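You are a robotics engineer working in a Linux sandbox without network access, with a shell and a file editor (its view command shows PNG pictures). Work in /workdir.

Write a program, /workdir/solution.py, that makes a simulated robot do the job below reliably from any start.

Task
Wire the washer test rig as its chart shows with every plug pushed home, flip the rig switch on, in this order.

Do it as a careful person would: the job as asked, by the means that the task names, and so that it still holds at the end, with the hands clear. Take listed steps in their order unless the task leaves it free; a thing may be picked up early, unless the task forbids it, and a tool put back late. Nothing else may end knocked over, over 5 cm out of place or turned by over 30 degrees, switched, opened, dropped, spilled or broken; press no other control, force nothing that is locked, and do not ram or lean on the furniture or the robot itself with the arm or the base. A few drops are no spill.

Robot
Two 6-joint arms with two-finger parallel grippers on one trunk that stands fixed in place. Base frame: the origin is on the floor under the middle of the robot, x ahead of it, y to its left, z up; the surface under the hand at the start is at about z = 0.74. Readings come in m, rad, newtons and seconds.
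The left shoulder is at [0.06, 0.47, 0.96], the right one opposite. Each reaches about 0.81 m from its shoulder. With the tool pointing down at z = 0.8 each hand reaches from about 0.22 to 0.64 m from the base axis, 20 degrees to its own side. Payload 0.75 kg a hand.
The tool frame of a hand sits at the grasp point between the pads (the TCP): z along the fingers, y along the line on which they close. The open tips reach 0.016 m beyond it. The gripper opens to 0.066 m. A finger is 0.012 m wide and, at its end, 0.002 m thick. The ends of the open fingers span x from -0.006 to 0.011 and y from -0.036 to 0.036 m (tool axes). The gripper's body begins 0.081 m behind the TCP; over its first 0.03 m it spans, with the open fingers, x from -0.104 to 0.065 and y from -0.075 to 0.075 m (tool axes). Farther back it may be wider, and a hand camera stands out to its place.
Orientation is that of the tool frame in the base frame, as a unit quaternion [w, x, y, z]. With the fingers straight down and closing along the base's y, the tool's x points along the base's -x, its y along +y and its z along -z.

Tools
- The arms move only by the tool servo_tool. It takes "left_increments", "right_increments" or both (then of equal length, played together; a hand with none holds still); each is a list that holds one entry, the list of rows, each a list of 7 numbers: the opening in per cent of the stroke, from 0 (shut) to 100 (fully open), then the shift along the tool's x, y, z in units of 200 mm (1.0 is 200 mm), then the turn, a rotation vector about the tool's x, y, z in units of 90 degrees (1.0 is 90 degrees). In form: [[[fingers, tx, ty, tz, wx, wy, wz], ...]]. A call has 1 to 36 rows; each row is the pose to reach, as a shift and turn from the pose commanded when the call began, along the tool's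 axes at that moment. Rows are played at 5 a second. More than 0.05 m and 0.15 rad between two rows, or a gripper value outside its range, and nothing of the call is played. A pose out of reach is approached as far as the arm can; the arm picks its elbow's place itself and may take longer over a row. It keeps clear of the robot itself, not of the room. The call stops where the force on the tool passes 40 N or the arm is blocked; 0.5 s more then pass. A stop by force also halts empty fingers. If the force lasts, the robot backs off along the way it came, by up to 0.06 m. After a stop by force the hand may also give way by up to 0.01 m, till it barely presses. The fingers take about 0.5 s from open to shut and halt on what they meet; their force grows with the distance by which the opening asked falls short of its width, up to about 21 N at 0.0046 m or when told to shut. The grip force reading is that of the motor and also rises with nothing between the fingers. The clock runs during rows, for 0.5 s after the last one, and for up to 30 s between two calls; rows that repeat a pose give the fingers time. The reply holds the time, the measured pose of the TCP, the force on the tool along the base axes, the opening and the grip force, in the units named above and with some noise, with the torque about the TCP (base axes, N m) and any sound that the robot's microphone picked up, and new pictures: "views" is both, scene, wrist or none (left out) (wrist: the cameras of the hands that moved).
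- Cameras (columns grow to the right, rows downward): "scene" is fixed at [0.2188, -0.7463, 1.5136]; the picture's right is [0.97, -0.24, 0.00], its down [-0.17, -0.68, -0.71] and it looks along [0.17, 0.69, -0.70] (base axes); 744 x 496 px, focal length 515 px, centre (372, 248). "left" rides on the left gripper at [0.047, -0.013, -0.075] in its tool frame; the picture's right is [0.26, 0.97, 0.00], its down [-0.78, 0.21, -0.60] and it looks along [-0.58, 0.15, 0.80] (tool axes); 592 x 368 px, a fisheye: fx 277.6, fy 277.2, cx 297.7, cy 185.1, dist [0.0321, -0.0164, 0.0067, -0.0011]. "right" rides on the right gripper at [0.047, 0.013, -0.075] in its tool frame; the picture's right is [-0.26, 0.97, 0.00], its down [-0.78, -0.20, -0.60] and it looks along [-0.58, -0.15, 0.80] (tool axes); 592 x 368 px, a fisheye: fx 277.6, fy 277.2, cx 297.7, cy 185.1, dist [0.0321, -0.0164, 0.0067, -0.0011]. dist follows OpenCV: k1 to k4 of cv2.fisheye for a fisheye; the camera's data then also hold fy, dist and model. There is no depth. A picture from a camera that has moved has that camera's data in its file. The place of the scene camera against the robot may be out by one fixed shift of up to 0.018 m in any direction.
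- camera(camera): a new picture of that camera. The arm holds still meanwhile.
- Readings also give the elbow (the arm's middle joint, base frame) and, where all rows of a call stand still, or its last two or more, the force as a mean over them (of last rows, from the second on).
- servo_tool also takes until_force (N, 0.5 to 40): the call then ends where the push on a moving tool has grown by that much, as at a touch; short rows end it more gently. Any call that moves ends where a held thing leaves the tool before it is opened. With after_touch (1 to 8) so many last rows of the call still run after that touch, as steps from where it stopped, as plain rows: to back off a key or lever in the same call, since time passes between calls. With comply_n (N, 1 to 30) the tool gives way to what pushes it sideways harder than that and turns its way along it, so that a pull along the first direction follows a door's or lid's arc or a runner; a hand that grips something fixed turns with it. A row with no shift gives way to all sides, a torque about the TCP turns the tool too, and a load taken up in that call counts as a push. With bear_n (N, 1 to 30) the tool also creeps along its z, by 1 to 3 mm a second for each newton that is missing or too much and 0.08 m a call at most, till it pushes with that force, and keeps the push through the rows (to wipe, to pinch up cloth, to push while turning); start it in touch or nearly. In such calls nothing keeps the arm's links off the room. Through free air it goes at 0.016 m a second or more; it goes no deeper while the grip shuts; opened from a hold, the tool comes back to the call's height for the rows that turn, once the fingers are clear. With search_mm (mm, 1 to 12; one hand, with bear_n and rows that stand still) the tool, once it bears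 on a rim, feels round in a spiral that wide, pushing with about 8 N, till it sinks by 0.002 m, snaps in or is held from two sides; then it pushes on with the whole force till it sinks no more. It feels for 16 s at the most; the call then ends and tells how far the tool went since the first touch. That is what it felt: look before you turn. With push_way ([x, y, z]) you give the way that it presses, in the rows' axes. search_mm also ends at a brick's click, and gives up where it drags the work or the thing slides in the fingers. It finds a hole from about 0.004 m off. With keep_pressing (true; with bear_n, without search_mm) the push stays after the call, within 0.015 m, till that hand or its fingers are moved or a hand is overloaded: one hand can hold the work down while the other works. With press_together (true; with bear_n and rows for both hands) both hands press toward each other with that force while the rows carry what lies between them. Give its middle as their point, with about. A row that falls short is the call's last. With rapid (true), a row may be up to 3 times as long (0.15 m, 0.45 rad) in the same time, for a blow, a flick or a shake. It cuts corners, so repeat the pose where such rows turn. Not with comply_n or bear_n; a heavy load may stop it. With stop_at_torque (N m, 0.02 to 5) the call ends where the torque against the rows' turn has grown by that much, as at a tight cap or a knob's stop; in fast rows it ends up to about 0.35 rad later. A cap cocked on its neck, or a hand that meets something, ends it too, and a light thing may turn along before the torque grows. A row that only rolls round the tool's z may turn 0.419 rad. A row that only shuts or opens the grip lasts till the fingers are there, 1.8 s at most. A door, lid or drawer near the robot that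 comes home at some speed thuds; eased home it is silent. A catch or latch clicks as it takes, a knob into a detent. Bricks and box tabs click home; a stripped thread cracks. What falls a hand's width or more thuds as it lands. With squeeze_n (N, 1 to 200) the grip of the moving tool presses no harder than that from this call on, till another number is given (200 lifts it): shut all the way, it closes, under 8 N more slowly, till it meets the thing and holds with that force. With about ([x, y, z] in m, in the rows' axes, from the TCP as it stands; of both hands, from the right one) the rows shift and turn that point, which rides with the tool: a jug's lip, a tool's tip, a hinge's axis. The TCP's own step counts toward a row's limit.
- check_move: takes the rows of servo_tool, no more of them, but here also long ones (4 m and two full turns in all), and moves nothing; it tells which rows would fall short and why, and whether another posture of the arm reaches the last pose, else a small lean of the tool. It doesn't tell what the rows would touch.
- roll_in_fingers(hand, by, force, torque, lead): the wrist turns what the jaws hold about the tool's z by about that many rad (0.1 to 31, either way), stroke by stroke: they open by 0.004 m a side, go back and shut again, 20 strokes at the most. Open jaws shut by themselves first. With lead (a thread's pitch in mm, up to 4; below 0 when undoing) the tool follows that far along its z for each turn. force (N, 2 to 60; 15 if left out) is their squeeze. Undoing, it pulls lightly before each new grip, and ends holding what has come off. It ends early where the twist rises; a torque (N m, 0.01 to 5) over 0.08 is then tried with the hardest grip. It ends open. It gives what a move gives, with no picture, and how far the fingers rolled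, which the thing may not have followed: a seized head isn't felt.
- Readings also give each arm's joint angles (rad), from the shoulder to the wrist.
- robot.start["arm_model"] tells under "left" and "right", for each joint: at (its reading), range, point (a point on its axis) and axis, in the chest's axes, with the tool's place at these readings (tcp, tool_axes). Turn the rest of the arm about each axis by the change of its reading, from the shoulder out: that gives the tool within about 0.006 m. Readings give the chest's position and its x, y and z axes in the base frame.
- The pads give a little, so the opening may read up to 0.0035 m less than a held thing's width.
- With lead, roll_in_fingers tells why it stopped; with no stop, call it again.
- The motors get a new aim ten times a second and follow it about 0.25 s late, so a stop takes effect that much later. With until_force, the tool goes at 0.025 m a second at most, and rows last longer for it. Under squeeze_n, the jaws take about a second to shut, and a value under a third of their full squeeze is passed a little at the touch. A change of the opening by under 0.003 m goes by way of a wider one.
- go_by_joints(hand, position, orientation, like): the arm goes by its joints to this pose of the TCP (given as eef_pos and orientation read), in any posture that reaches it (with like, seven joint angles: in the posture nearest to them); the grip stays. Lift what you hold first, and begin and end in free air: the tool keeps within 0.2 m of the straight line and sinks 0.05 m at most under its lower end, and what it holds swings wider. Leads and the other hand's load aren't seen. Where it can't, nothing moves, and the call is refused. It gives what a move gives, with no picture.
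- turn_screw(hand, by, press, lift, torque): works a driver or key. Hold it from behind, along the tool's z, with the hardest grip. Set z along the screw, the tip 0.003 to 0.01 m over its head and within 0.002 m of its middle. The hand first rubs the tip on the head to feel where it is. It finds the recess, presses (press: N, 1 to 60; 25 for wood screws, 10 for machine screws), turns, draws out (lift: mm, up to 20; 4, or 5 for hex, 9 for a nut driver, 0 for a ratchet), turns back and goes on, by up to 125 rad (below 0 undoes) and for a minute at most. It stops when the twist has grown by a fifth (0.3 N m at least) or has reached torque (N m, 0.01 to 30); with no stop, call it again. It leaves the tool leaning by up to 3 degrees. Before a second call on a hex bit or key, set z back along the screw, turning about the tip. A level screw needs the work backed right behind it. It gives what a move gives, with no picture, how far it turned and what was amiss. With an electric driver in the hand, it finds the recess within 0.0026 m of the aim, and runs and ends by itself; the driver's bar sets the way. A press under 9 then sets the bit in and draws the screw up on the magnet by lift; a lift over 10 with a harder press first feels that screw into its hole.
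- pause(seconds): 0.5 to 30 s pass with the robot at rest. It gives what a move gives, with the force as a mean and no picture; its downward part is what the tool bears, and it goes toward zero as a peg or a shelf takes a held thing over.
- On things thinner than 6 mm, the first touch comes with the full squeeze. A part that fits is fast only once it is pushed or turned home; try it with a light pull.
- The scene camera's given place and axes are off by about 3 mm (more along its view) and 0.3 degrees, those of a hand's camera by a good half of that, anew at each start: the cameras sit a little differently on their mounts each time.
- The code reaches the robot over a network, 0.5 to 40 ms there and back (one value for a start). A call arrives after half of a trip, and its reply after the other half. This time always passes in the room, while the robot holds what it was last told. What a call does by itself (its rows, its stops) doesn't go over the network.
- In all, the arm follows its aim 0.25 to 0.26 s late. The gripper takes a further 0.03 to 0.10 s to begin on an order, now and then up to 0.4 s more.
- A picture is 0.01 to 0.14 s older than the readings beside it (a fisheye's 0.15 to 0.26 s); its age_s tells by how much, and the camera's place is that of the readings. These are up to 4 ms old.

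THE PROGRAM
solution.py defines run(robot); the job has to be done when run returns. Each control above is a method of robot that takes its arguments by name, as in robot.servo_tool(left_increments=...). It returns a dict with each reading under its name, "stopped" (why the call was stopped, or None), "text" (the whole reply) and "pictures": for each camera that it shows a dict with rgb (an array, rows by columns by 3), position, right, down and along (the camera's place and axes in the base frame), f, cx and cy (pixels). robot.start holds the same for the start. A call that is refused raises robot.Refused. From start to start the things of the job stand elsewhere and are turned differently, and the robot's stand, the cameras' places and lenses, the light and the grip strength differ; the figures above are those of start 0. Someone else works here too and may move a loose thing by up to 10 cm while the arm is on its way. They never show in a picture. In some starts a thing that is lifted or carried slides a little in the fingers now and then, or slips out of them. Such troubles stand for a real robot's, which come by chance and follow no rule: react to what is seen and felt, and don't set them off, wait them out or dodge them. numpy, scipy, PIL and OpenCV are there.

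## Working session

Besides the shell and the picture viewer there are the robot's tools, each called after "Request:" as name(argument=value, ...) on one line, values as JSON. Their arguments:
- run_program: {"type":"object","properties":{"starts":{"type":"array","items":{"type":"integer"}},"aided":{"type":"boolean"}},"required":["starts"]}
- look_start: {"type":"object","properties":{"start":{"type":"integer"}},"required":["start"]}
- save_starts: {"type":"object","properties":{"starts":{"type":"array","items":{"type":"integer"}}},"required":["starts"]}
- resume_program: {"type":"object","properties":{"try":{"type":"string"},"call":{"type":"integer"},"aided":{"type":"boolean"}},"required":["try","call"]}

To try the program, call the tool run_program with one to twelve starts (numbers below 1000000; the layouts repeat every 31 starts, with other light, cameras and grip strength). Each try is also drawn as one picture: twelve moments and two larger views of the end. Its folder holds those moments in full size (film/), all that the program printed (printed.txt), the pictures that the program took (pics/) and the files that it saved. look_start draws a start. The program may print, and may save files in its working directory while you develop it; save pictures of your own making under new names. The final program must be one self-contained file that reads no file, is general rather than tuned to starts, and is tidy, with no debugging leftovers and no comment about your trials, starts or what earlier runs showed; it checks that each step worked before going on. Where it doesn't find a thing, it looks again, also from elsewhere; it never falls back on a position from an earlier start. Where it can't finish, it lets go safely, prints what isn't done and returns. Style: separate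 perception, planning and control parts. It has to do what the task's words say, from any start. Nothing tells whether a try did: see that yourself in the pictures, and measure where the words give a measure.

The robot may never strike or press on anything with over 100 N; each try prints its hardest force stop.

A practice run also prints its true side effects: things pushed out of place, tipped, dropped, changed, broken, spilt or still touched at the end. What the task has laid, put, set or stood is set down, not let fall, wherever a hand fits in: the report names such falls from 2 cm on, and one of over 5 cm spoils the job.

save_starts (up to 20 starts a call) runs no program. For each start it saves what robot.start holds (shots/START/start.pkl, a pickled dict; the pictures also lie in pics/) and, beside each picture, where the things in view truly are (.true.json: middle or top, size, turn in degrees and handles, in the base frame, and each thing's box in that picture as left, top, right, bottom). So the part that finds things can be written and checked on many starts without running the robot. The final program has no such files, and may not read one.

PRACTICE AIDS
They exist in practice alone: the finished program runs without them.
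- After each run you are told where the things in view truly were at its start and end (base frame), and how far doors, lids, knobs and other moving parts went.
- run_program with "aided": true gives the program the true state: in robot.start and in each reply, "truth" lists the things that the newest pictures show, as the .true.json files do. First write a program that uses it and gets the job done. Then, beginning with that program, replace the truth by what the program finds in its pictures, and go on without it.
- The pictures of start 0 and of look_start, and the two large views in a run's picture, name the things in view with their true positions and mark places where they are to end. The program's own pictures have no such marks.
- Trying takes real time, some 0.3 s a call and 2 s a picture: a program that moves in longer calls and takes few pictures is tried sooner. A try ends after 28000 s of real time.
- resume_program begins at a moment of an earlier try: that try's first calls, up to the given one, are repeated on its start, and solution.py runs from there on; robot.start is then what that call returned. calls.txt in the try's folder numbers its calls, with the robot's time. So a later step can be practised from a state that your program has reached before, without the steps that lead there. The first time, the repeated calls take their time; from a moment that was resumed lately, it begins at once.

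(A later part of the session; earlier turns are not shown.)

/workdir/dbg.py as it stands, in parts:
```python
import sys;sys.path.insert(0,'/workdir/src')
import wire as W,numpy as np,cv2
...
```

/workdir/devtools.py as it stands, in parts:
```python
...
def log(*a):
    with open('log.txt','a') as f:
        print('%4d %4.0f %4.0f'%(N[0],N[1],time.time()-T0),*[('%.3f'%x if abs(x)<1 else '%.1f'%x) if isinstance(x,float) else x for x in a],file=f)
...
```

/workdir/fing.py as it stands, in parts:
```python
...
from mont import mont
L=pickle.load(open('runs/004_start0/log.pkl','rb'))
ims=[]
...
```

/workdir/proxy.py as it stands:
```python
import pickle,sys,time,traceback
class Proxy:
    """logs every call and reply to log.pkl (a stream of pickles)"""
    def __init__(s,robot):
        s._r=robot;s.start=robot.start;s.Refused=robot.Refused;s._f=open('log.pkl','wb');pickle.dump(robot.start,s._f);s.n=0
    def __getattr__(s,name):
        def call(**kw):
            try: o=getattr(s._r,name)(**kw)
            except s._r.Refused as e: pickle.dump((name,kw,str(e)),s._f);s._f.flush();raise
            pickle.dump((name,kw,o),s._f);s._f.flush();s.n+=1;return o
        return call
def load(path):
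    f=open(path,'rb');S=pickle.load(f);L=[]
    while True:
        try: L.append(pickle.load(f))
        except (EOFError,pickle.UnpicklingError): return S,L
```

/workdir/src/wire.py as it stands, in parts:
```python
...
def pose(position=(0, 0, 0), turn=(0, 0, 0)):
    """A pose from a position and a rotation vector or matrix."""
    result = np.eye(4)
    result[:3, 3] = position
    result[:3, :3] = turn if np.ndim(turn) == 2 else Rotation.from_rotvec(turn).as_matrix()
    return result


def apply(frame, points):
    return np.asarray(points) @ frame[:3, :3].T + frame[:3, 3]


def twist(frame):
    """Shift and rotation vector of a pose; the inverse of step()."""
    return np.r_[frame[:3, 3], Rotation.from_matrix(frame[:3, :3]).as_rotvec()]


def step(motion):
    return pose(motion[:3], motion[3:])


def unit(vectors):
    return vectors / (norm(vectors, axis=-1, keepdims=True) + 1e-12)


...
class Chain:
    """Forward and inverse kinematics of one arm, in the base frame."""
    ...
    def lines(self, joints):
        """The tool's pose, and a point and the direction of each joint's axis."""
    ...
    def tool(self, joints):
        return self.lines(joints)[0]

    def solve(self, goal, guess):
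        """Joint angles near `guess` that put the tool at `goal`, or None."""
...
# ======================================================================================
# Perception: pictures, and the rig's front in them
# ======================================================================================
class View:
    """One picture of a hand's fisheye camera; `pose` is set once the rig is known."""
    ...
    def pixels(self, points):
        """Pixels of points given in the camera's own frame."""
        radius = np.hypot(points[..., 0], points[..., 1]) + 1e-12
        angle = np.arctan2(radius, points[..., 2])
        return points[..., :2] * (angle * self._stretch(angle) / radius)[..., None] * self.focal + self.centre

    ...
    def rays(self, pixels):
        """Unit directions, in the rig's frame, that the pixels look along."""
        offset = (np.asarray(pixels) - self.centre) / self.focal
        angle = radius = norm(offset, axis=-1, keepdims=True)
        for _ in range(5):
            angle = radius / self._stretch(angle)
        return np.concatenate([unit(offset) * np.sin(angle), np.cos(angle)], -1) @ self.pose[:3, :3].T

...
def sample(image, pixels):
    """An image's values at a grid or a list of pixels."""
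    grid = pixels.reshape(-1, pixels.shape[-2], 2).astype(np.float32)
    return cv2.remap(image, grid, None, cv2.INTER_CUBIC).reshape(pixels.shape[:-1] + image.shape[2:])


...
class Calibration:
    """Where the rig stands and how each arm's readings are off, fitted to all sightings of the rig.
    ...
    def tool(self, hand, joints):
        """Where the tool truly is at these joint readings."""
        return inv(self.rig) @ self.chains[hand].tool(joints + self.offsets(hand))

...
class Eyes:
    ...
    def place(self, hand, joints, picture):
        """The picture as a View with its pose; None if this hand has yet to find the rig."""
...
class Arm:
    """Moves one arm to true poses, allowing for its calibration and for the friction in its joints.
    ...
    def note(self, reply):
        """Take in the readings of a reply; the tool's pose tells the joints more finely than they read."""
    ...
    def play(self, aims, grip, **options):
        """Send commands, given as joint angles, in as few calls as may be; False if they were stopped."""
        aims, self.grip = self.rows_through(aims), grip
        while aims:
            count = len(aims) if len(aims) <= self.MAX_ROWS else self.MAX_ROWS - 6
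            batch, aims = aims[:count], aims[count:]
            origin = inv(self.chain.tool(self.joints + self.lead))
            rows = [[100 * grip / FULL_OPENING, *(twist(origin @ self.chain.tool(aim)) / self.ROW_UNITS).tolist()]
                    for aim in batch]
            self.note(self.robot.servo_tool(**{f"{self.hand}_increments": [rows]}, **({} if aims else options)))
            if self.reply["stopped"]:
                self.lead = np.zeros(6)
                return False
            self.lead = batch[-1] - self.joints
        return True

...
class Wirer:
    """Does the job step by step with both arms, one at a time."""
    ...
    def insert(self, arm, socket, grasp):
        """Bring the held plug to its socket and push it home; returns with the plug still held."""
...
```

View /workdir/v/m.png

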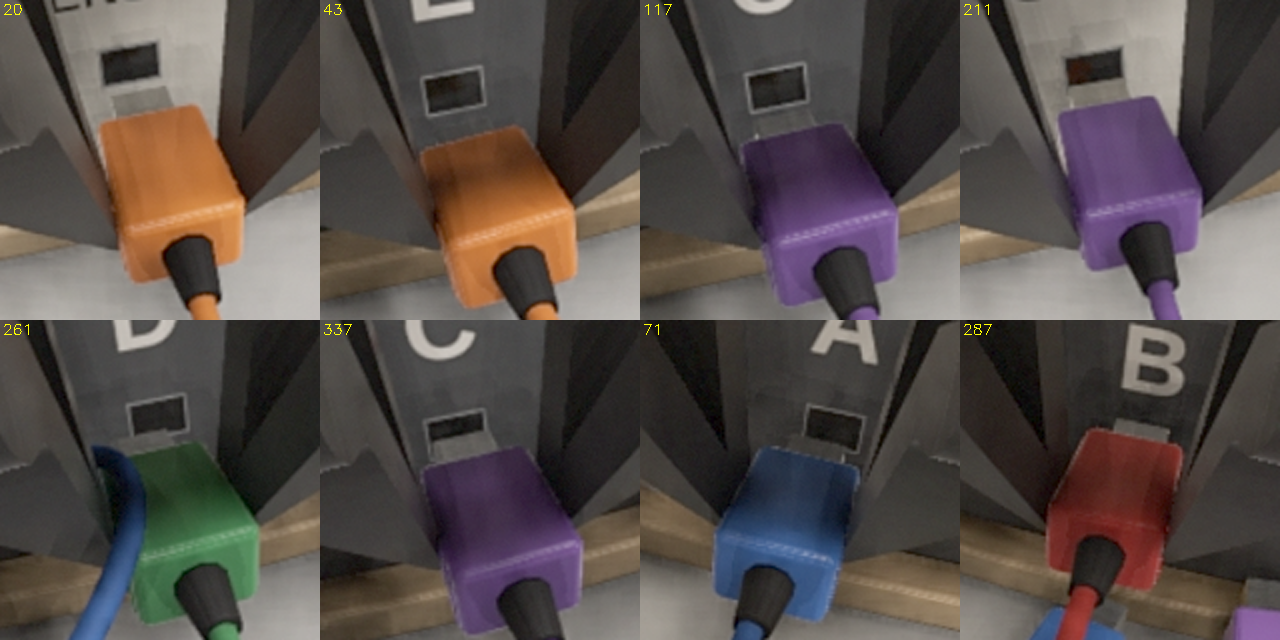

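```bash
cd /workdir; cat > replay.py <<'E'
import sys,glob,pickle,os;sys.path.insert(0,'/workdir/src')
import wire
from wire import *
from proxy import load
np.set_printoptions(suppress=True,linewidth=220,precision=1)
def rundir(r): return glob.glob(f'/workdir/runs/*{r}')[0] if 'start' in str(r) else glob.glob(f'/workdir/runs/{int(r):03d}_*')[0]
def replay(r,fresh=False):
    d=rundir(r);f=d+'/views.pkl'
    if os.path.exists(f) and not fresh: return pickle.load(open(f,'rb'))
    S,L=load(d+'/log.pkl')
    class R: start=S
    W=Wirer(R);V={}
    for i,(name,kw,o) in enumerate(L):
        for a in W.arms:
            if a.hand+'_increments' in kw:
                a.note(o)
                if a.hand in o['pictures']:
                    v=W.eyes.place(a.hand,a.joints,o['pictures'][a.hand])
                    if v: v.hand,v.tool,v.opening,v.joints,v.rig=a.hand,a.tool,a.opening,a.joints,W.calibration.rig;V[i+1]=v
    pickle.dump(V,open(f,'wb'));return V
E
cat > an15.py <<'E'
from replay import *
V=replay(11)
import matplotlib; matplotlib.use('Agg')
E
time python3 -c "
from replay import *
V=replay(11);print(list(V))"; python3 -c "import matplotlib"; cat fing.py | head -40
cat > an16.py <<'E'
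from replay import *
S,L=load(rundir(11)+'/log.pkl')
class R: start=S
for h in ('left','right'):
    cal=Calibration({h:Chain(S,h) for h in ('left','right')});A=Arm(R,h,cal);ch=A.chain
    cmd=ch.tool(A.joints);D=[]
    for i,(name,kw,o) in enumerate(L):
        if h+'_increments' not in kw: continue
        rows=kw[h+'_increments'][0];r=np.array(rows[-1][1:])*([.2]*3+[np.pi/2]*3);q0=A.joints
        cmd=cmd@step(r);A.note(o)
        if o['stopped']: break
        aim=ch.solve(cmd,A.joints);T,P,Ax=ch.lines(A.joints)
        J=np.c_[np.cross(Ax,T[:3,3]-P),Ax]
        tau=-J@np.r_[A.force,o[h+'_ft_torque']]
        D.append(np.r_[i+1,aim-A.joints,tau])
    D=np.array(D)
    for j in range(6):
        c=np.polyfit(D[:,1+j],D[:,7+j],1);print(h,j,'k %.1f off %.2f res %.3f'%(*c,np.std(D[:,7+j]-np.polyval(c,D[:,1+j]))),'range',D[:,7+j].min().round(2),D[:,7+j].max().round(2),len(D))
E
python3 an16.py
```

```text
[2, 3, 4, 5, 6, 7, 9, 10, 11, 12, 13, 14, 15, 20, 35, 36, 37, 43, 63, 65, 66, 71, 87, 88, 89, 94, 108, 110, 111, 117, 145, 147, 149, 151, 153, 160, 161, 166, 182, 183, 184, 189, 204, 205, 206, 211, 227, 229, 230, 236, 252, 253, 255, 261, 278, 280, 281, 287, 304, 305, 306, 311, 327, 329, 330, 337, 355, 356, 367]
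from loc0 import *
import pickle
from mont import mont
L=pickle.load(open('runs/004_start0/log.pkl','rb'))
ims=[]
for k,s in ((1,1),(1,-1),(3,-1),(7,1),(7,-1),(9,1)):
    h,p,R,o=L[k];v=View(o['pictures'][h]);q=o[h+'_orientation'];Tt=pose(o[h+'_eef_pos'],Rotation.from_quat(q,scalar_first=True).as_matrix())
    Z,X=np.meshgrid(np.arange(-.05,.03,.00015),np.arange(-.03,.03,.00015))
    P=np.stack([X,0*X+s*o[h+'_opening']/2,Z],-1)
    im=v.sample(v.rgb,v.pixels(apply(inv(v.read)@Tt,P)));im=np.clip(255*(im/255.)**.45,0,255).astype(np.uint8)[...,::-1].copy()
    for z in np.arange(-.05,.03,.01): cv2.line(im,(int((z+.05)/.00015),0),(int((z+.05)/.00015),400),(0,255,0) if abs(z)>1e-6 else (0,0,255))
    for x in np.arange(-.03,.03,.01): cv2.line(im,(0,int((x+.03)/.00015)),(600,int((x+.03)/.00015)),(0,255,0) if abs(x)>1e-6 else (0,0,255))
    ims.append(im)
mont(ims,3,'v/m.png')
from kin0 import fk,ik,S
from exp_base import tool
for p in ([.525,0,.797],[.525,-.03,.797],[.525,.05,.797],[.47,0,.757],[.47,-.05,.757],[.47,.4,.797],[.47,.5,.757],[.4,.45,.757],[.31,.45,.757],[.31,.3,.757],[.31,0,.757]):
    print(p)
    for t in (10,20,30,40,45):
        q=ik('left',np.array(p),tool(t),[.5,.5,1.2,0,1,.5]);print('   ',t,q,'%.1f'%(1000*np.linalg.norm(fk('left',q)[0]-p)))
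left 0 k 33.6 off -0.03 res 0.503 range -1.34 1.55 86
left 1 k 21.4 off 0.01 res 1.001 range -2.17 5.75 86
left 2 k 247.9 off -0.27 res 1.757 range -6.9 3.58 86
left 3 k -2.3 off -0.26 res 0.290 range -1.1 0.35 86
left 4 k 122.2 off -1.03 res 1.399 range -4.89 2.84 86
left 5 k -0.0 off -0.01 res 0.040 range -0.12 0.06 86
right 0 k 108.9 off 0.07 res 0.445 range -3.3 1.02 79
right 1 k 16.2 off -0.17 res 0.851 range -2.3 4.17 79
right 2 k 280.1 off -1.34 res 1.659 range -8.55 3.3 79
right 3 k -1.5 off -0.29 res 0.387 range -1.5 0.33 79
right 4 k 147.6 off -0.53 res 1.452 range -6.92 1.87 79
right 5 k 2.1 off -0.03 res 0.052 range -0.23 0.1 79
real	0m11.196s
user	0m10.985s
sys	0m0.352s
Traceback (most recent call last):
  File "<string>", line 1, in <module>
    import matplotlib
ModuleNotFoundError: No module named 'matplotlib'
```

```bash
cd /workdir; cat > an16.py <<'E'
from replay import *
import re
np.set_printoptions(precision=2)
S,L=load(rundir(11)+'/log.pkl')
push=[int(l.split()[0]) for l in open(rundir(11)+'/log.txt') if ' push ' in l or ' feed ' in l]
class R: start=S
X=[]
for h in ('left','right'):
    cal=Calibration({h:Chain(S,h) for h in ('left','right')});A=Arm(R,h,cal);ch=A.chain
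    cmd=ch.tool(A.joints);D={}
    for i,(name,kw,o) in enumerate(L):
        if h+'_increments' not in kw: continue
        rows=kw[h+'_increments'][0];r=np.array(rows[-1][1:])*([.2]*3+[np.pi/2]*3);q0=A.joints
        cmd=cmd@step(r);A.note(o)
        if o['stopped']: cmd=ch.tool(A.joints);continue
        aim=ch.solve(cmd,A.joints);T,P,Ax=ch.lines(A.joints)
        J=np.c_[np.cross(Ax,T[:3,3]-P),Ax]
        tau=-J@np.r_[A.force,o[h+'_ft_torque']]
        if i+1 in push:
            D[i+1]=np.r_[aim-A.joints,tau]
            if i+1<132 : print(i+1,h[0],'lead',((aim-A.joints)*1000).round(1),'tau',tau,'M',o[h+'_ft_torque'])
    X+=[D[n]-D[n-3] for n in D if n-3 in D and n-1 in D and n-2 in D]
X=np.array(X)
for j in range(6):
    k=(X[:,j]@X[:,6+j])/(X[:,j]@X[:,j]);print(j,k,np.std(X[:,6+j]-k*X[:,j]),np.std(X[:,6+j]))
print(L[30][2]['text'])
E
python3 an16.py
```

```text
74 l lead [ -1.8  17.  -12.5  -7.9   1.4   0.5] tau [ 0.58 -0.12 -2.18 -0.11 -1.67  0.04] M [0.12, 0.06, 0.01]
75 l lead [ -3.5  13.9 -13.4  -6.3   4.1  -5. ] tau [ 0.15 -0.58 -3.04 -0.44 -1.93 -0.06] M [-0.16, -0.05, -0.01]
76 l lead [ -5.8  12.8 -10.4  -4.6  -2.   -5.4] tau [ 0.19 -1.04 -4.07 -0.51 -2.54 -0.02] M [-0.14, -0.11, -0.04]
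77 l lead [ -7.8  12.1  -8.1  -5.5 -11.5  -8.4] tau [ 0.31 -0.75 -4.82 -0.59 -3.25 -0.06] M [-0.13, -0.11, 0.0]
78 l lead [ -8.3  12.   -7.4  -6.4 -12.6  -6. ] tau [-0.27  0.16 -3.65 -0.52 -2.83 -0.04] M [0.11, 0.0, 0.09]
79 l lead [ -8.8  11.7  -7.7  -6.2 -13.9 -11.3] tau [-0.11  0.04 -5.   -0.65 -3.7  -0.05] M [-0.06, -0.12, 0.03]
80 l lead [-10.4  12.2  -9.2  -8.6 -16.  -11.7] tau [-0.86  0.14 -5.43 -0.9  -4.04 -0.1 ] M [-0.03, -0.12, 0.09]
81 l lead [-12.3  12.9  -9.4 -11.4 -20.4 -11.8] tau [-0.92 -0.24 -6.16 -1.04 -4.49 -0.12] M [-0.04, -0.11, 0.11]
82 l lead [-13.7  14.2 -12.5 -11.7 -20.3 -15.4] tau [-0.56 -0.16 -6.55 -0.98 -4.89 -0.12] M [0.0, -0.12, 0.13]
83 l lead [-14.6  16.2 -16.7  -9.9 -19.4 -12.6] tau [-0.93  0.58 -5.62 -0.9  -4.53 -0.06] M [0.16, 0.0, 0.14]
84 l lead [-14.   17.6 -18.6  -9.9 -16.7 -12.9] tau [-1.07 -0.08 -6.48 -1.1  -4.8  -0.06] M [-0.06, -0.06, 0.04]
97 l lead [ -4.9  11.2 -10.2  -4.1   8.9  -1.6] tau [ 0.12 -0.34 -2.74 -0.19 -1.18  0.06] M [-0.12, -0.13, -0.12]
98 l lead [ -5.8   9.1  -9.4 -10.9   1.1   5.5] tau [-0.22 -0.52 -2.96 -0.32 -1.39  0.03] M [0.07, 0.07, 0.0]
99 l lead [ -6.1  14.2 -12.9 -14.1  -0.5   6.9] tau [-0.24  0.22 -3.51 -0.37 -1.76  0.01] M [0.02, -0.05, 0.0]
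100 l lead [ -4.3  12.9  -9.3 -21.1  -1.9  10. ] tau [-0.31 -0.53 -4.45 -0.51 -1.97 -0.02] M [-0.11, -0.13, -0.03]
101 l lead [ -6.4  14.6 -11.6 -21.8  -4.5   9.4] tau [-0.43 -0.17 -4.94 -0.58 -2.28 -0.02] M [-0.11, -0.12, -0.03]
102 l lead [ -7.   17.2 -15.4 -23.   -4.6  11.3] tau [-0.68  0.22 -5.22 -0.62 -2.48 -0.  ] M [-0.09, -0.15, -0.04]
103 l lead [ -8.4  18.5 -17.8 -23.6  -5.6   8.1] tau [-0.99  0.99 -5.5  -0.69 -2.76  0.  ] M [-0.08, -0.14, -0.04]
104 l lead [-10.4  20.2 -21.4 -24.8  -6.8   5.6] tau [-0.8   0.4  -6.58 -0.75 -3.24  0.02] M [-0.07, -0.13, -0.05]
105 l lead [ -8.9  18.5 -19.1 -21.9  -4.9   5.8] tau [-1.13  0.81 -5.69 -0.74 -2.85  0.01] M [-0.06, -0.06, -0.04]
23 r lead [ -1.1   9.1  -2.2 -18.5  -3.3  17.5] tau [-0.12 -0.1  -2.01 -0.09 -0.97 -0.02] M [0.07, -0.13, -0.01]
24 r lead [ -2.1  10.6  -5.2 -11.8  -5.8   9.4] tau [-0.38 -0.37 -3.05 -0.15 -1.54 -0.03] M [-0.02, -0.04, -0.04]
25 r lead [-4.1 10.6 -6.3 -9.7 -6.1  3.4] tau [-0.32 -0.72 -3.74 -0.13 -1.72  0.01] M [0.1, -0.2, 0.03]
26 r lead [-4.2 10.7 -6.7 -9.5 -6.   5.2] tau [-0.32  0.02 -3.08 -0.1  -1.57  0.  ] M [0.02, -0.16, 0.0]
27 r lead [ -3.8  11.1  -7.  -11.3  -6.8   6.6] tau [-0.71 -0.14 -4.21 -0.19 -2.09  0.01] M [0.03, -0.24, 0.01]
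28 r lead [ -5.7  12.1  -7.6 -11.6 -12.4   4.7] tau [-0.1   0.17 -4.84 -0.15 -2.54 -0.08] M [0.03, -0.23, -0.08]
29 r lead [ -6.6  12.8  -9.8 -10.4 -14.9   1.4] tau [-0.39  0.22 -5.58 -0.18 -2.94 -0.02] M [0.06, -0.24, -0.01]
30 r lead [ -5.2  15.5 -14.4 -21.1 -14.3   7.4] tau [-0.53  0.76 -5.46 -0.2  -3.14 -0.04] M [-0.04, -0.05, -0.05]
31 r lead [ -3.9  12.4 -13.3 -21.8 -10.4   9.3] tau [-0.69 -0.16 -5.11 -0.26 -2.72 -0.05] M [-0.01, -0.09, -0.06]
32 r lead [ -4.5  14.  -15.8 -20.6  -8.8   8.1] tau [-0.65 -0.56 -5.86 -0.23 -2.96 -0.02] M [0.04, -0.22, -0.02]
50 r lead [-1.2  7.3  3.1 -2.2 -1.9  7.2] tau [ 0.26  0.8  -1.47 -0.12 -1.03 -0.01] M [0.14, -0.06, 0.05]
51 r lead [-3.5  7.9  1.9 -2.8 -5.   0.4] tau [-0.39  0.23 -2.67 -0.33 -1.48  0.02] M [0.15, -0.16, 0.08]
52 r lead [ -4.9   6.4   5.2  -6.  -14.2   1.5] tau [-0.58  0.18 -3.62 -0.52 -2.06 -0.02] M [0.13, -0.13, 0.03]
53 r lead [ -7.3   8.3   2.3  -6.4 -15.9  -1.3] tau [-0.6   0.2  -3.85 -0.53 -2.2   0.  ] M [0.14, -0.14, 0.06]
54 r lead [ -7.4   8.4   1.8  -5.  -15.8  -2.5] tau [-0.64  0.55 -3.31 -0.51 -2.04 -0.04] M [0.06, -0.07, -0.02]
55 r lead [ -9.    9.6   0.3  -7.8 -16.8  -1.8] tau [-0.82  0.35 -4.34 -0.69 -2.56 -0.04] M [0.13, -0.07, 0.01]
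56 r lead [-11.2  10.5  -1.3  -9.4 -20.2  -4.1] tau [-0.71  0.87 -4.49 -0.64 -2.8  -0.04] M [0.14, -0.15, 0.01]
57 r lead [-12.4  10.5  -2.3 -10.9 -21.3  -4.9] tau [-1.5   0.95 -5.14 -0.86 -3.18 -0.06] M [0.09, -0.17, -0.03]
58 r lead [-14.3  13.2  -7.8 -10.4 -19.1  -6. ] tau [-1.78  1.78 -4.57 -0.89 -3.05 -0.09] M [0.08, -0.11, -0.06]
59 r lead [-15.5  12.8  -7.1 -11.6 -23.3  -7.3] tau [-1.76  0.85 -5.91 -1.11 -3.69 -0.11] M [0.07, -0.02, -0.09]
60 r lead [-15.   11.9  -5.7 -11.9 -23.   -2.5] tau [-1.89  1.16 -4.93 -1.   -3.36 -0.06] M [-0.18, 0.19, -0.13]
120 r lead [ -3.    6.8  -9.7   8.2   4.2 -12. ] tau [-0.   -1.26 -3.48 -0.28 -2.28 -0.02] M [0.18, -0.14, 0.03]
121 r lead [ -3.1   5.6  -7.1   6.8   2.2 -11.3] tau [ 0.3  -0.91 -3.22 -0.12 -2.22  0.01] M [0.17, -0.19, 0.05]
122 r lead [ -5.6   5.8  -4.7   2.4  -3.1 -10.5] tau [-0.48 -1.28 -3.69 -0.36 -2.49  0.04] M [0.13, -0.14, 0.07]
123 r lead [-8.3  6.4 -6.1  1.  -4.7 -8.9] tau [-0.61 -0.95 -3.48 -0.48 -2.54 -0.02] M [0.06, 0.02, 0.0]
124 r lead [-10.9   5.6  -5.4  -0.7 -10.1 -10.9] tau [-1.42 -0.37 -4.77 -0.72 -3.8  -0.05] M [0.11, -0.13, -0.02]
125 r lead [-13.4   7.2 -10.1  -1.  -10.1 -12.6] tau [-1.16 -0.91 -5.2  -0.68 -3.99 -0.07] M [0.1, -0.16, -0.05]
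126 r lead [-15.7   5.9  -8.1  -3.1 -17.5 -16.5] tau [-1.67 -0.49 -5.85 -0.88 -4.76 -0.14] M [0.09, -0.18, -0.13]
127 r lead [-17.8   5.8  -9.6  -5.  -20.4 -19.1] tau [-2.05 -0.87 -6.5  -1.05 -5.19 -0.13] M [0.11, -0.16, -0.11]
128 r lead [-19.8   8.8 -17.9  -5.9 -16.5 -18.4] tau [-2.31 -0.97 -6.84 -1.11 -5.46 -0.11] M [0.07, -0.15, -0.1]
129 r lead [-22.2   9.7 -21.7  -8.4 -17.2 -19. ] tau [-2.9  -0.41 -7.14 -1.3  -5.97 -0.14] M [0.08, -0.14, -0.12]
130 r lead [-24.7   3.6 -16.4  -9.3 -22.6 -21.9] tau [-3.3  -0.5  -7.53 -1.5  -6.36 -0.22] M [0.09, -0.15, -0.21]
131 r lead [-26.    3.1 -19.1 -11.3 -24.6 -22.9] tau [-2.67 -1.52 -8.55 -1.43 -6.92 -0.23] M [0.08, -0.11, -0.22]
0 147.5009876793495 0.4570425619871637 0.5827871546390623
1 50.49917823139315 0.6914127124487917 0.6828218100812526
2 150.31918325271045 0.9655884095231845 0.8325749153074288
3 36.12350492932278 0.19112962680501797 0.18672186718514508
4 118.94205387708264 0.5112215107885575 0.5283879862515999
5 3.360220230766631 0.04667876559430227 0.04740270962170826
t: 64.2
left_eef_pos: [0.2981, 0.4546, 1.0262]
left_orientation: [0.048, 0.019, 0.999, 0.006]
left_force: [1.5, -1.4, -0.5]
left_ft_torque: [-0.01, -0.01, 0.02]
left_opening: 0.066
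left_grip_force: 0.1
left_joint angles: [0.079, -0.456, 0.0, 2.128, -0.017, 1.374, 0.042]
left_elbow: [-0.0155, 0.4729, 1.2566]
right_eef_pos: [0.4703, -0.3496, 0.7997]
right_orientation: [0.121, 0.064, 0.99, 0.03]
right_force: [-15.8, -2.8, 5.4]
right_ft_torque: [-0.01, -0.09, -0.06]
right_opening: 0.0193
right_grip_force: 27.1
right_joint angles: [0.298, 0.407, 0.0, 1.981, -0.059, 0.508, 0.475]
right_elbow: [0.2259, -0.4183, 1.2117]
right joints allow a turn about the tool's z of: [2.618, -3.491]
chest position: [-0.0003, -0.0001, 0.96]
chest axes: [[1.0, 0.0, 0.0003], [0.0, 1.0, 0.0], [-0.0003, 0.0, 1.0]]
```

```bash
cd /workdir; cat > an17.py <<'E'
from replay import *
V=replay(11)
ims=[]
for n in (5,6,7,65,11,12,13,36):
    v=V[n];S,L=None,None
    T=inv(v.pose)@v.tool
    for s in (-1,1):
        P=np.array([[x,s*v.opening/2,.016] for x in (-.002,.008)]+[[x,s*(v.opening/2+.002),.016] for x in (-.002,.008)])
        u=v.pixels(apply(T,P));c=u.mean(0);k=5;size=300
        A=np.array([[-k,0,size/2+k*c[0]],[0,-k,size/2+k*c[1]]])
        im=cv2.warpAffine(np.clip(255*(v.rgb[...,::-1]/255.)**.6,0,255).astype(np.uint8),A,(size,size),flags=cv2.INTER_CUBIC)
        for j,a in enumerate((u@A[:,:2].T+A[:,2]).round().astype(int)): cv2.circle(im,tuple(a),2,[(0,0,255),(0,255,0),(255,0,255),(255,255,0)][j],-1)
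        cv2.putText(im,f'{n} {v.hand} {s}',(2,12),0,.4,(0,255,255),1,cv2.LINE_AA);ims.append(im)
cv2.imwrite('v/m.png',np.vstack([np.hstack(ims[i:i+4]) for i in range(0,16,4)]))
E
python3 an17.py
```

```text
(no output)
```

View /workdir/v/m.png

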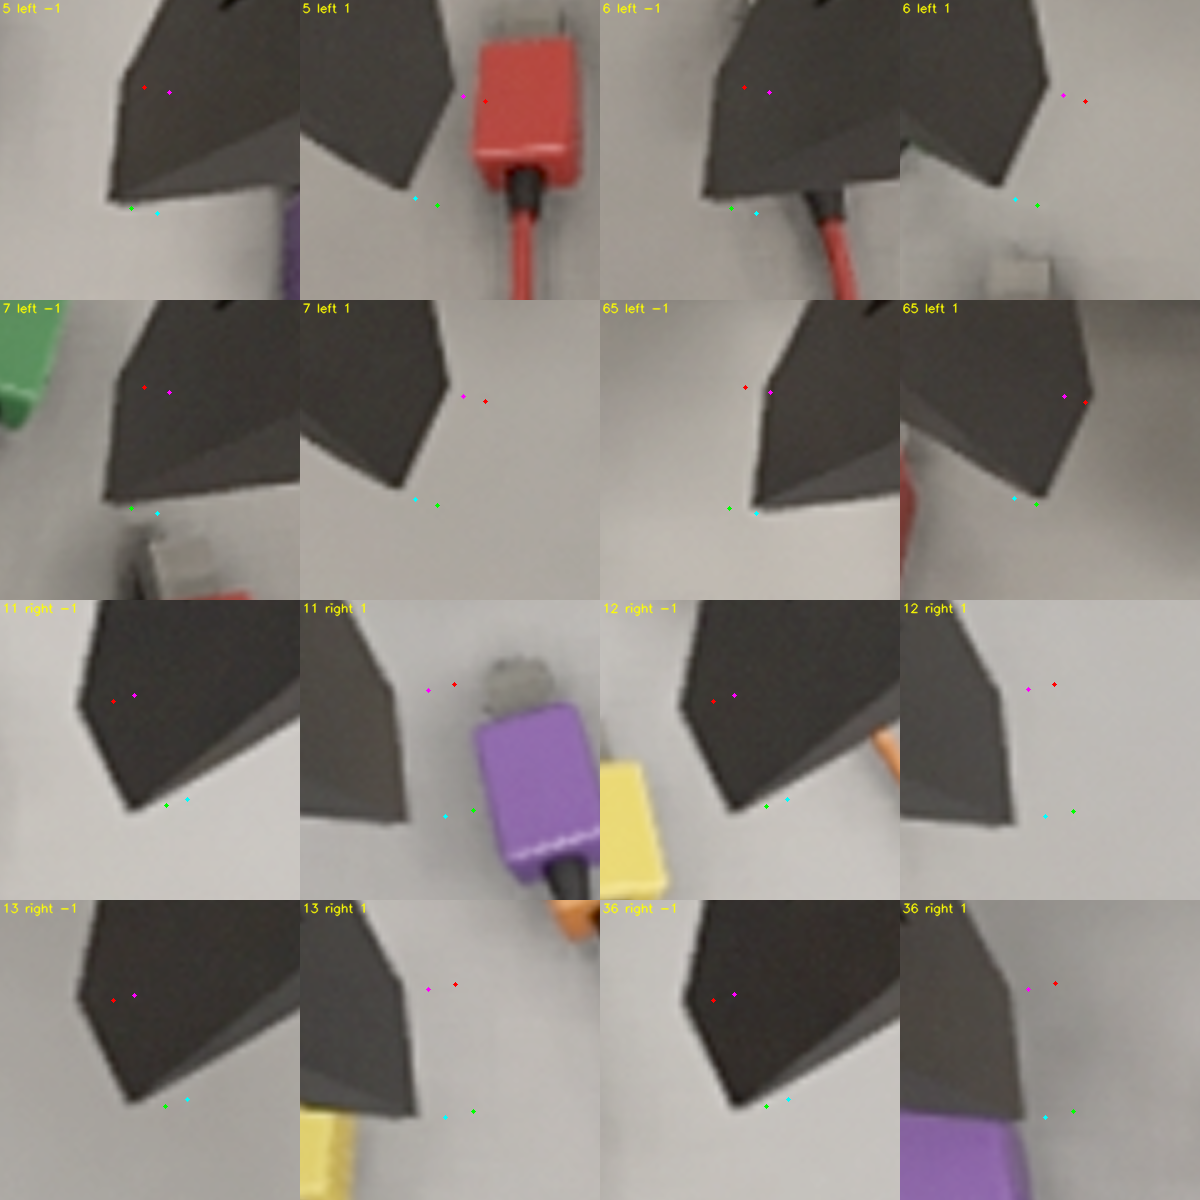

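```bash
cd /workdir; cat > an18.py <<'E'
from replay import *
S,L=load(rundir(11)+'/log.pkl')
def corners(v,Tt,opening):
    out=[]
    for s in (-1,1):
        T=inv(v.read)@Tt
        u=v.pixels(apply(T,np.array([[.008,s*opening/2,.016]])))[0];d=unit(v.pixels(apply(T,np.array([[.009,s*(opening/2-.0006),.017]])))[0]-u)
        X,Y=np.meshgrid(np.arange(-20,20,.25),np.arange(-20,20,.25));P=np.stack([X,Y],-1)+u
        g=sample(v.grey,P);t=(np.percentile(g,10)+np.percentile(g,80))/2
        m=g<t;sc=np.where(m,(P-u)@d,-99);k=np.unravel_index(sc.argmax(),sc.shape);out+=[P[k],P[k]-u]
    return out
for i,(name,kw,o) in enumerate(L):
    for h,p in o['pictures'].items():
        if o[h+'_opening']>.06 and i<240:
            v=View(p);Tt=pose(o[h+'_eef_pos'],Rotation.from_quat(np.roll(o[h+'_orientation'],-1)).as_matrix())
            print(i+1,h,o[h+'_opening'],*corners(v,Tt,o[h+'_opening']),twist(inv(Tt)@v.read)[:3]*1000)
V=replay(11)
for n in V: print(n,V[n].hand[0],(twist(inv(V[n].tool)@V[n].pose)*1000)[:3],end=' | ')
E
python3 an18.py
```

```text
3 left 0.066 [230.9 104. ] [19.5  2.2] [375.1 123.8] [ -9.2 -20. ] [ 46.2 -11.5 -75.9]
4 left 0.066 [228.7  88.5] [ 18.5 -13.8] [363.5 124. ] [-20. -20.] [ 46.4 -11.3 -75.7]
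5 left 0.066 [213.9 103.3] [2.2 1.5] [364.4 123.4] [-20. -20.] [ 46.3 -11.5 -76.1]
6 left 0.066 [213.8 103.2] [2. 1.] [370.9 124.1] [-13. -20.] [ 46.5 -11.6 -76.3]
7 left 0.066 [212.3  82.8] [  0.8 -20. ] [385.2 145.5] [1.8 1.2] [ 46.9 -11.5 -76.4]
10 right 0.066 [199.6 126.9] [ -6. -20.] [357.9  84.9] [-20. -20.] [ 46.8  14.1 -75.4]
11 right 0.066 [202.5 143.2] [-3.8 -3.5] [358.  86.] [-20. -19.] [ 47.   13.8 -75.7]
12 right 0.066 [202.8 143.3] [-4.  -3.8] [380.9  98.8] [ 2.5 -6.5] [ 47.1  13.9 -75.8]
13 right 0.066 [202.9 143.3] [-3.5 -2.8] [381.2  98.5] [ 2.8 -5.8] [ 46.7  13.7 -75.7]
14 right 0.066 [202.9 143.3] [-3.8 -3.2] [381.1  98.7] [ 2.8 -6. ] [ 46.9  13.9 -75.8]
36 right 0.0658 [202.9 143.4] [-3. -3.] [379.4  84.6] [  2.2 -20. ] [ 46.6  14.2 -75.8]
65 left 0.066 [213.7 103.2] [2.2 1.2] [385.7 145.2] [1.8 1.5] [ 46.4 -11.4 -76.3]
88 left 0.0661 [213.2 103.2] [1.8 1.2] [369.1 123.9] [-15. -20.] [ 46.4 -11.5 -76.2]
110 right 0.0659 [202.9 143.3] [-3.  -2.5] [380.8  98.8] [ 3.2 -5.2] [ 46.7  14.1 -75.7]
147 left 0.0658 [218.6  83.3] [  7. -20.] [363.7 143. ] [-19.8  -1.8] [ 46.8 -11.6 -76. ]
149 right 0.0662 [202.8 143.4] [-4.  -3.5] [380.9  98.9] [ 1.8 -6.2] [ 47.   13.8 -75.7]
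151 left 0.0658 [213.8 103.1] [2.  0.2] [363.7 134.3] [-20. -10.] [ 46.6 -11.6 -76.2]
160 right 0.066 [202.7 143.4] [-4. -3.] [380.9  98.8] [ 2.8 -6. ] [ 47.  14. -76.]
183 right 0.0657 [202.5 143.2] [-3.8 -3.2] [381.   98.8] [ 3.2 -6.2] [ 46.9  14.1 -75.5]
205 right 0.0659 [202.9 143.4] [-4.5 -2.5] [380.7  99. ] [ 1.8 -5.2] [ 46.9  13.6 -75.9]
229 left 0.0658 [213.5 103.1] [1.8 0.5] [385.6 145.4] [1.8 1.2] [ 46.6 -11.5 -76. ]
2 l [ 46.4 -11.6 -75.7] | 3 l [ 46.2 -11.3 -75.9] | 4 l [ 44.  -10.3 -74.9] | 5 l [ 47.9  -9.7 -77.9] | 6 l [ 47.4  -9.6 -78.1] | 7 l [ 47.7  -9.7 -78.1] | 9 r [ 46.5  15.1 -75.6] | 10 r [ 46.6  16.7 -75.3] | 11 r [ 44.6  17.4 -75. ] | 12 r [ 44.6  17.3 -74.5] | 13 r [ 44.   17.3 -74.2] | 14 r [ 44.3  17.2 -74.4] | 15 r [ 43.7  17.5 -73.9] | 20 r [ 44.6  16.9 -74.1] | 35 r [ 44.4  16.9 -74. ] | 36 r [ 44.1  17.  -73.8] | 37 r [ 44.4  16.  -74.1] | 43 r [ 44.1  16.1 -73.7] | 63 r [ 44.1  16.2 -73.8] | 65 l [ 47.5 -13.5 -78. ] | 66 l [ 47.2 -13.7 -77.8] | 71 l [ 47.2 -13.6 -77.3] | 87 l [ 47.  -13.4 -77.6] | 88 l [ 47.  -13.5 -77.4] | 89 l [ 46.9 -13.2 -77.3] | 94 l [ 47.2 -13.4 -77.4] | 108 l [ 47.3 -13.1 -77.3] | 110 r [ 44.1  16.8 -73.9] | 111 r [ 44.1  16.6 -73.8] | 117 r [ 44.1  16.5 -73.9] | 145 r [ 44.4  16.7 -73.9] | 147 l [ 47.5 -12.5 -77.5] | 149 r [ 44.3  16.6 -73.8] | 151 l [ 47.5 -12.8 -77.6] | 153 r [ 43.8  16.8 -73.9] | 160 r [ 44.3  16.5 -73.8] | 161 r [ 44.1  16.4 -74.1] | 166 r [ 43.9  16.9 -73.9] | 182 r [ 44.   16.8 -73.8] | 183 r [ 43.9  16.8 -73.7] | 184 r [ 44.9  16.2 -74.7] | 189 r [ 43.9  16.  -74.1] | 204 r [ 43.8  16.2 -73.6] | 205 r [ 43.8  16.5 -74.2] | 206 r [ 44.6  16.4 -74.4] | 211 r [ 43.7  16.4 -74.6] | 227 r [ 43.6  16.4 -73.9] | 229 l [ 47.4 -12.9 -77.5] | 230 l [ 47.  -13.3 -77.2] | 236 l [ 47.2 -13.  -76.7] | 252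 l [ 47.3 -13.2 -77.2] | 253 l [ 47.3 -12.9 -77.3] | 255 r [ 43.7  16.4 -73.9] | 261 r [ 43.9  16.7 -73.5] | 278 r [ 43.9  16.4 -73.8] | 280 l [ 47.4 -12.8 -77.4] | 281 l [ 47. -13. -77.] | 287 l [ 47.  -12.7 -77.1] | 304 l [ 47.  -12.9 -77.5] | 305 l [ 47.  -12.7 -77.3] | 306 l [ 47.3 -12.7 -77.1] | 311 l [ 47.1 -11.8 -77.1] | 327 l [ 47.3 -11.9 -77. ] | 329 r [ 43.7  17.3 -74. ] | 330 r [ 43.5  17.2 -73.6] | 337 r [ 43.8  17.1 -73.9] | 355 r [ 43.8  17.5 -74.1] | 356 r [ 43.8  17.3 -74.1] | 367 r [ 43.8  17.2 -74.3] | 
```

```bash
cd /workdir; cat > an19.py <<'E'
from replay import *
def tips(v,grey,T,opening):
    out=[]
    for s in (-1,1):
        c=np.array([.008,s*opening/2,.016])
        u,w=v.pixels(apply(T,np.array([c,c+[.001,-s*.0006,.001]])));d=unit(w-u)
        X,Y=np.meshgrid(np.arange(-15,15,.2),np.arange(-15,15,.2));P=np.stack([X,Y],-1)+u
        g=sample(grey,P);lo,hi=np.percentile(g,[5,75]);
        sc=np.where(g<(lo+hi)/2,(P-u)@d,-99);k=np.unravel_index(sc.argmax(),sc.shape);out+=[(P[k],u,c,lo,hi)]
    return out
R={'left':[],'right':[]};ims=[]
for i in range(31):
    S=pickle.load(open(f'shots/{i}/start.pkl','rb'))
    for h in R:
        v=View(S['pictures'][h]);Tt=pose(S[h+'_eef_pos'],Rotation.from_quat(np.roll(S[h+'_orientation'],-1)).as_matrix())
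        T=inv(v.read)@Tt;o=tips(v,v.grey,T,S[h+'_opening'])
        v.pose=inv(T);rays=v.rays(np.array([a[0] for a in o]));C=np.array([a[2] for a in o])
        Pm=np.eye(3)-rays[:,:,None]*rays[:,None,:]
        eye=np.linalg.solve(Pm.sum(0),np.einsum('nij,nj->i',Pm,C));res=np.einsum('nij,nj->ni',Pm,C-eye)
        print(i,h[0],o[0][0]-o[0][1],o[1][0]-o[1][1],'%.0f %.0f %.0f %.0f'%(o[0][3:]+o[1][3:]),'eye',eye*1000,'read',v.pose[:3,3]*1000,'d',(eye-v.pose[:3,3])*1000,'res %.2f'%(1000*norm(res)))
        if norm(res)<.0008:R[h].append(eye-v.pose[:3,3])
for h in R: print(h,len(R[h]),np.mean(R[h],0)*1000,np.std(R[h],0)*1000)
E
python3 an19.py
```

```text
0 l [14.8 -9.4] [  4. -15.] 23 120 24 116 eye [ 44.7 -16.5 -85. ] read [ 47.  -13.2 -76.1] d [-2.3 -3.4 -8.9] res 1.31
0 r [-14.8 -10.8] [-3.  -1.4] 7 107 15 81 eye [ 41.9  13.5 -71.3] read [ 47.1  11.4 -75.7] d [-5.1  2.1  4.4] res 3.32
1 l [ 14.4 -15. ] [-1.  -2.6] 26 142 25 144 eye [ 45.7 -14.7 -83.6] read [ 46.7 -12.1 -76. ] d [-0.9 -2.6 -7.6] res 4.07
1 r [-0.4 -0.4] [ 6.2 -2.2] 20 175 37 153 eye [ 45.   11.7 -72.5] read [ 46.7  13.3 -75.8] d [-1.7 -1.6  3.3] res 0.10
2 l [ 14.8 -15. ] [  0.2 -15. ] 22 81 22 129 eye [ 45.9 -15.5 -87. ] read [ 48.2 -12.9 -75.8] d [ -2.2  -2.6 -11.2] res 0.51
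2 r [-8.8 -1.4] [-4.4 -3.4] 18 172 30 114 eye [ 45.2  14.  -73.5] read [ 47.9  12.  -75.8] d [-2.6  1.9  2.4] res 0.01
3 l [14.8 -9. ] [2.4 1.4] 23 126 22 123 eye [ 46.6 -15.1 -81.5] read [ 46.6 -11.5 -76.1] d [ 0.  -3.6 -5.3] res 3.30
3 r [  7. -15.] [-15.    2.6] 17 189 35 113 eye [ 50.7  16.5 -92.6] read [ 46.7  13.6 -75.8] d [  3.9   2.9 -16.8] res 3.86
4 l [-0.  -4.8] [-11. -15.] 36 152 33 167 eye [ 47.4 -10.9 -85.9] read [ 46.8 -13.2 -76. ] d [ 0.6  2.3 -9.8] res 2.08
4 r [-5.4 -1.6] [  2.8 -15. ] 22 180 36 135 eye [ 41.6  10.7 -71. ] read [ 46.8  11.4 -75.6] d [-5.2 -0.8  4.7] res 2.58
5 l [ 13.2 -15. ] [-2.2  1.4] 30 140 31 144 eye [ 45.8 -15.3 -82.1] read [ 46.3 -13.1 -76. ] d [-0.5 -2.2 -6.1] res 5.18
5 r [-5.8  7. ] [ 13. -15.] 30 206 43 155 eye [ 40.3   9.3 -64.4] read [ 46.1  11.9 -75.7] d [-5.8 -2.7 11.3] res 3.94
6 l [  6.2 -15. ] [ 6.8 -0.4] 35 133 31 179 eye [ 43.7 -13.3 -74.7] read [ 47.9 -11.8 -76.3] d [-4.2 -1.5  1.6] res 3.33
6 r [-3.2 -3.2] [ 0.6 -5.2] 23 187 36 140 eye [ 46.1  13.  -74.6] read [ 48.5  13.2 -76.1] d [-2.5 -0.1  1.5] res 0.16
7 l [-2.8 -6.4] [ 2.6 -4.4] 25 126 21 126 eye [ 45.  -11.6 -73.7] read [ 48.  -12.4 -75.7] d [-3.   0.8  2.1] res 0.09
7 r [-2.4 -3. ] [ -8.6 -14.4] 22 185 36 111 eye [ 45.5  13.9 -78.4] read [ 48.2  12.3 -75.6] d [-2.7  1.5 -2.8] res 3.07
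8 l [-1.4 -6. ] [  6.4 -15. ] 35 146 32 135 eye [ 43.1 -12.2 -74.7] read [ 48.1 -12.6 -76. ] d [-5.   0.4  1.4] res 2.96
8 r [-3.4 -2. ] [ 0.2 -6. ] 15 141 24 104 eye [ 45.7  12.4 -74. ] read [ 48.1  12.4 -75.7] d [-2.5 -0.   1.7] res 0.68
9 l [-12.2 -15. ] [ -1.8 -15. ] 25 145 27 96 eye [ 41.7  -9.1 -73.6] read [ 47.9 -13.6 -76. ] d [-6.2  4.5  2.4] res 0.64
9 r [-3.8 -0.2] [-15. -14.] 15 159 30 138 eye [ 46.2  14.8 -80.3] read [ 47.8  11.4 -75.8] d [-1.7  3.4 -4.5] res 4.02
10 l [-4.  -8.6] [ 5.4 -5.8] 35 175 34 165 eye [ 43.3 -11.6 -72.1] read [ 47.8 -12.5 -75.9] d [-4.5  0.9  3.9] res 0.01
10 r [-2.  -6.8] [ 2.2 -9. ] 22 169 35 166 eye [ 44.7  11.3 -74.6] read [ 48.2  12.3 -75.6] d [-3.5 -1.   1. ] res 0.18
11 l [  4.6 -15. ] [  5.2 -12.2] 20 114 21 86 eye [ 41.1 -12.9 -77.7] read [ 46.2 -12.3 -76.2] d [-5.1 -0.5 -1.6] res 0.31
11 r [ -7.2 -15. ] [ -7.4 -15. ] 16 157 35 134 eye [ 40.5  14.6 -78.5] read [ 46.   13.2 -75.9] d [-5.5  1.4 -2.5] res 0.47
12 l [  1.2 -15. ] [ 14.8 -14.8] 35 121 32 160 eye [ 38.1 -13.2 -71.5] read [ 46.3 -12.4 -76.1] d [-8.2 -0.8  4.6] res 1.23
12 r [4.2 1.4] [ -3.4 -15. ] 26 202 44 131 eye [ 44.3  12.2 -78. ] read [ 45.9  12.7 -75.8] d [-1.6 -0.6 -2.2] res 4.63
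13 l [-4.6 -0.6] [-14.2 -15. ] 27 126 23 143 eye [ 49.6  -9.  -85.2] read [ 48.1 -12.8 -76.2] d [ 1.6  3.8 -9. ] res 3.23
13 r [-11.4  -3. ] [-6.6 -5. ] 19 169 29 118 eye [ 44.7  14.6 -73.2] read [ 48.1  11.9 -75.6] d [-3.5  2.7  2.4] res 0.11
14 l [-8.6 -3.2] [ 4.4 -9.2] 22 116 19 89 eye [ 43.9 -10.5 -71. ] read [ 48.3 -12.5 -75.8] d [-4.4  2.   4.8] res 2.26
14 r [-3.4 -1.2] [-2.2 -1.6] 19 171 34 141 eye [ 47.5  13.2 -75.7] read [ 48.5  12.4 -76.2] d [-1.1  0.9  0.5] res 0.07
15 l [ -1.8 -15. ] [  8.4 -15. ] 32 170 32 138 eye [ 39.7 -12.6 -73.6] read [ 46.9 -13.3 -76.4] d [-7.2  0.7  2.7] res 0.95
15 r [-8.2  2.6] [-15.  -12.2] 21 178 34 155 eye [ 44.4  15.2 -77.2] read [ 46.7  11.1 -75.9] d [-2.3  4.1 -1.3] res 3.83
16 l [14.8 -8.4] [-11.4 -14.6] 30 121 31 101 eye [ 50.8 -15.2 -95.9] read [ 47.5 -13.5 -75.9] d [  3.3  -1.7 -20. ] res 0.19
16 r [-0.8  1.2] [-1.6  0.8] 20 165 32 148 eye [ 47.7  11.6 -76. ] read [ 47.3  11.  -75.8] d [ 0.4  0.6 -0.1] res 0.14
17 l [ 14.8 -15. ] [1.2 1. ] 33 157 31 161 eye [ 46.  -16.5 -81.3] read [ 47.2 -13.4 -76.2] d [-1.2 -3.1 -5.2] res 4.85
17 r [0.2 1.8] [ -9.4 -15. ] 20 175 34 115 eye [ 45.3  12.6 -79. ] read [ 46.9  11.2 -76. ] d [-1.6  1.4 -2.9] res 4.79
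18 l [ 0.6 -5.8] [ 0.2 -5.4] 37 156 31 165 eye [ 46.1 -12.3 -77.4] read [ 47.9 -12.6 -76.1] d [-1.7  0.3 -1.2] res 0.03
18 r [-2.6 -8.2] [ -1.6 -10.4] 25 153 38 159 eye [ 45.2  12.  -76.7] read [ 48.7  12.1 -75.8] d [-3.5 -0.1 -0.9] res 0.30
19 l [ -9. -15.] [-2.4  2. ] 32 157 28 159 eye [ 43.9 -10.  -71.5] read [ 47.8 -13.2 -76.2] d [-3.9  3.2  4.8] res 3.80
19 r [ 2.6 -4.4] [-15.  -11.2] 31 198 42 187 eye [ 48.   13.9 -86. ] read [ 47.5  11.2 -75.8] d [  0.6   2.7 -10.2] res 2.80
20 l [ -8.8 -15. ] [-4.8 -2.6] 30 125 23 150 eye [ 42.6  -9.6 -73.8] read [ 46.2 -13.2 -76. ] d [-3.6  3.6  2.2] res 2.89
20 r [0.4 2.6] [ -2.8 -15. ] 23 178 34 126 eye [ 43.4  11.9 -75.1] read [ 46.   12.1 -75.6] d [-2.6 -0.2  0.5] res 4.50
21 l [-6.  -1.8] [ -9.4 -14.8] 22 108 23 135 eye [ 45.8  -9.2 -81. ] read [ 46.4 -12.6 -75.9] d [-0.5  3.5 -5.1] res 3.13
21 r [-13.4  -7.6] [ 10.4 -15. ] 13 140 25 115 eye [ 37.7  10.8 -65.3] read [ 46.1  12.4 -75.5] d [-8.4 -1.7 10.2] res 0.12
22 l [-7.2 -4. ] [-0. -2.] 26 153 29 152 eye [ 44.2 -10.9 -72.6] read [ 46.4 -12.9 -75.9] d [-2.2  2.   3.3] res 0.11
22 r [  8.6 -15. ] [  6.2 -15. ] 17 146 33 149 eye [ 42.7   8.4 -80.3] read [ 46.1  12.4 -76. ] d [-3.5 -4.  -4.3] res 0.17
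23 l [  6.6 -15. ] [ -8. -15.] 27 117 24 126 eye [ 44.7 -12.  -87.5] read [ 46.1 -12.7 -76.1] d [ -1.4   0.8 -11.4] res 0.80
23 r [-11.8 -15. ] [ -8. -15.] 15 145 28 102 eye [ 39.5  14.4 -76. ] read [ 46.1  12.3 -75.8] d [-6.6  2.1 -0.3] res 0.78
24 l [ 14.8 -15. ] [ 10.4 -15. ] 43 193 44 170 eye [ 41.9 -15.6 -80.7] read [ 47.2 -11.8 -76. ] d [-5.3 -3.7 -4.7] res 0.35
24 r [ 5.2 -3.2] [-15. -15.] 31 215 50 171 eye [ 47.6  15.6 -86.6] read [ 47.2  13.3 -75.9] d [  0.4   2.3 -10.7] res 4.44
25 l [ -9.2 -15. ] [2.8 2. ] 30 131 27 149 eye [ 41.1 -10.1 -68.6] read [ 46.1 -12.6 -75.8] d [-5.1  2.5  7.2] res 3.29
25 r [ -2.8 -15. ] [-15. -15.] 20 174 40 163 eye [ 42.6  15.6 -85.5] read [ 45.8  12.7 -76. ] d [-3.2  2.9 -9.4] res 0.30
26 l [ -1. -15.] [  0.2 -15. ] 30 129 33 152 eye [ 42.7 -10.2 -78. ] read [ 47.7 -11.8 -75.9] d [-5.   1.6 -2.1] res 0.28
26 r [ -5.6 -15. ] [  1.4 -15. ] 23 164 34 135 eye [ 41.2  12.3 -74.8] read [ 47.7  13.3 -75.8] d [-6.4 -1.   1. ] res 0.73
27 l [3.  1.4] [-10.6 -15. ] 30 146 29 122 eye [ 49.9 -10.4 -87.6] read [ 47.6 -11.7 -76.2] d [  2.3   1.3 -11.3] res 3.73
27 r [-13.4 -15. ] [ 3.  -4.2] 18 148 36 161 eye [ 40.8  13.8 -69.7] read [ 47.6  13.7 -75.6] d [-6.8  0.   5.9] res 3.84
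28 l [-2. -0.] [1.4 1.6] 23 114 21 124 eye [ 47.2 -12.  -74. ] read [ 47.8 -12.2 -76.1] d [-0.6  0.3  2.1] res 0.22
28 r [-3.6  0.6] [-0.8 -1. ] 18 171 33 131 eye [ 47.1  13.6 -73.7] read [ 48.1  13.  -75.5] d [-1.1  0.6  1.7] res 0.17
29 l [ 14.8 -15. ] [5.6 1. ] 28 142 27 137 eye [ 45.5 -15.6 -78.7] read [ 47.9 -12.  -75.9] d [-2.4 -3.6 -2.8] res 4.38
29 r [ 2.2 -4.8] [ 0.8 -5.4] 14 140 29 125 eye [ 47.   12.2 -77.8] read [ 48.2  13.2 -76.1] d [-1.1 -0.9 -1.7] res 0.20
30 l [ -0. -15.] [0.6 5.4] 27 115 25 138 eye [ 43.2 -12.4 -72.8] read [ 46.3 -13.1 -76. ] d [-3.   0.7  3.2] res 4.91
30 r [-2.2  0.4] [  4.2 -14.6] 15 154 31 125 eye [ 41.8  10.6 -71.9] read [ 46.1  12.1 -76.2] d [-4.3 -1.5  4.3] res 3.18
left 11 [-3.   0.2 -2.5] [2.6 2.2 6.9]
right 17 [-3.3  0.1  0.4] [2.2 1.7 3.8]
```

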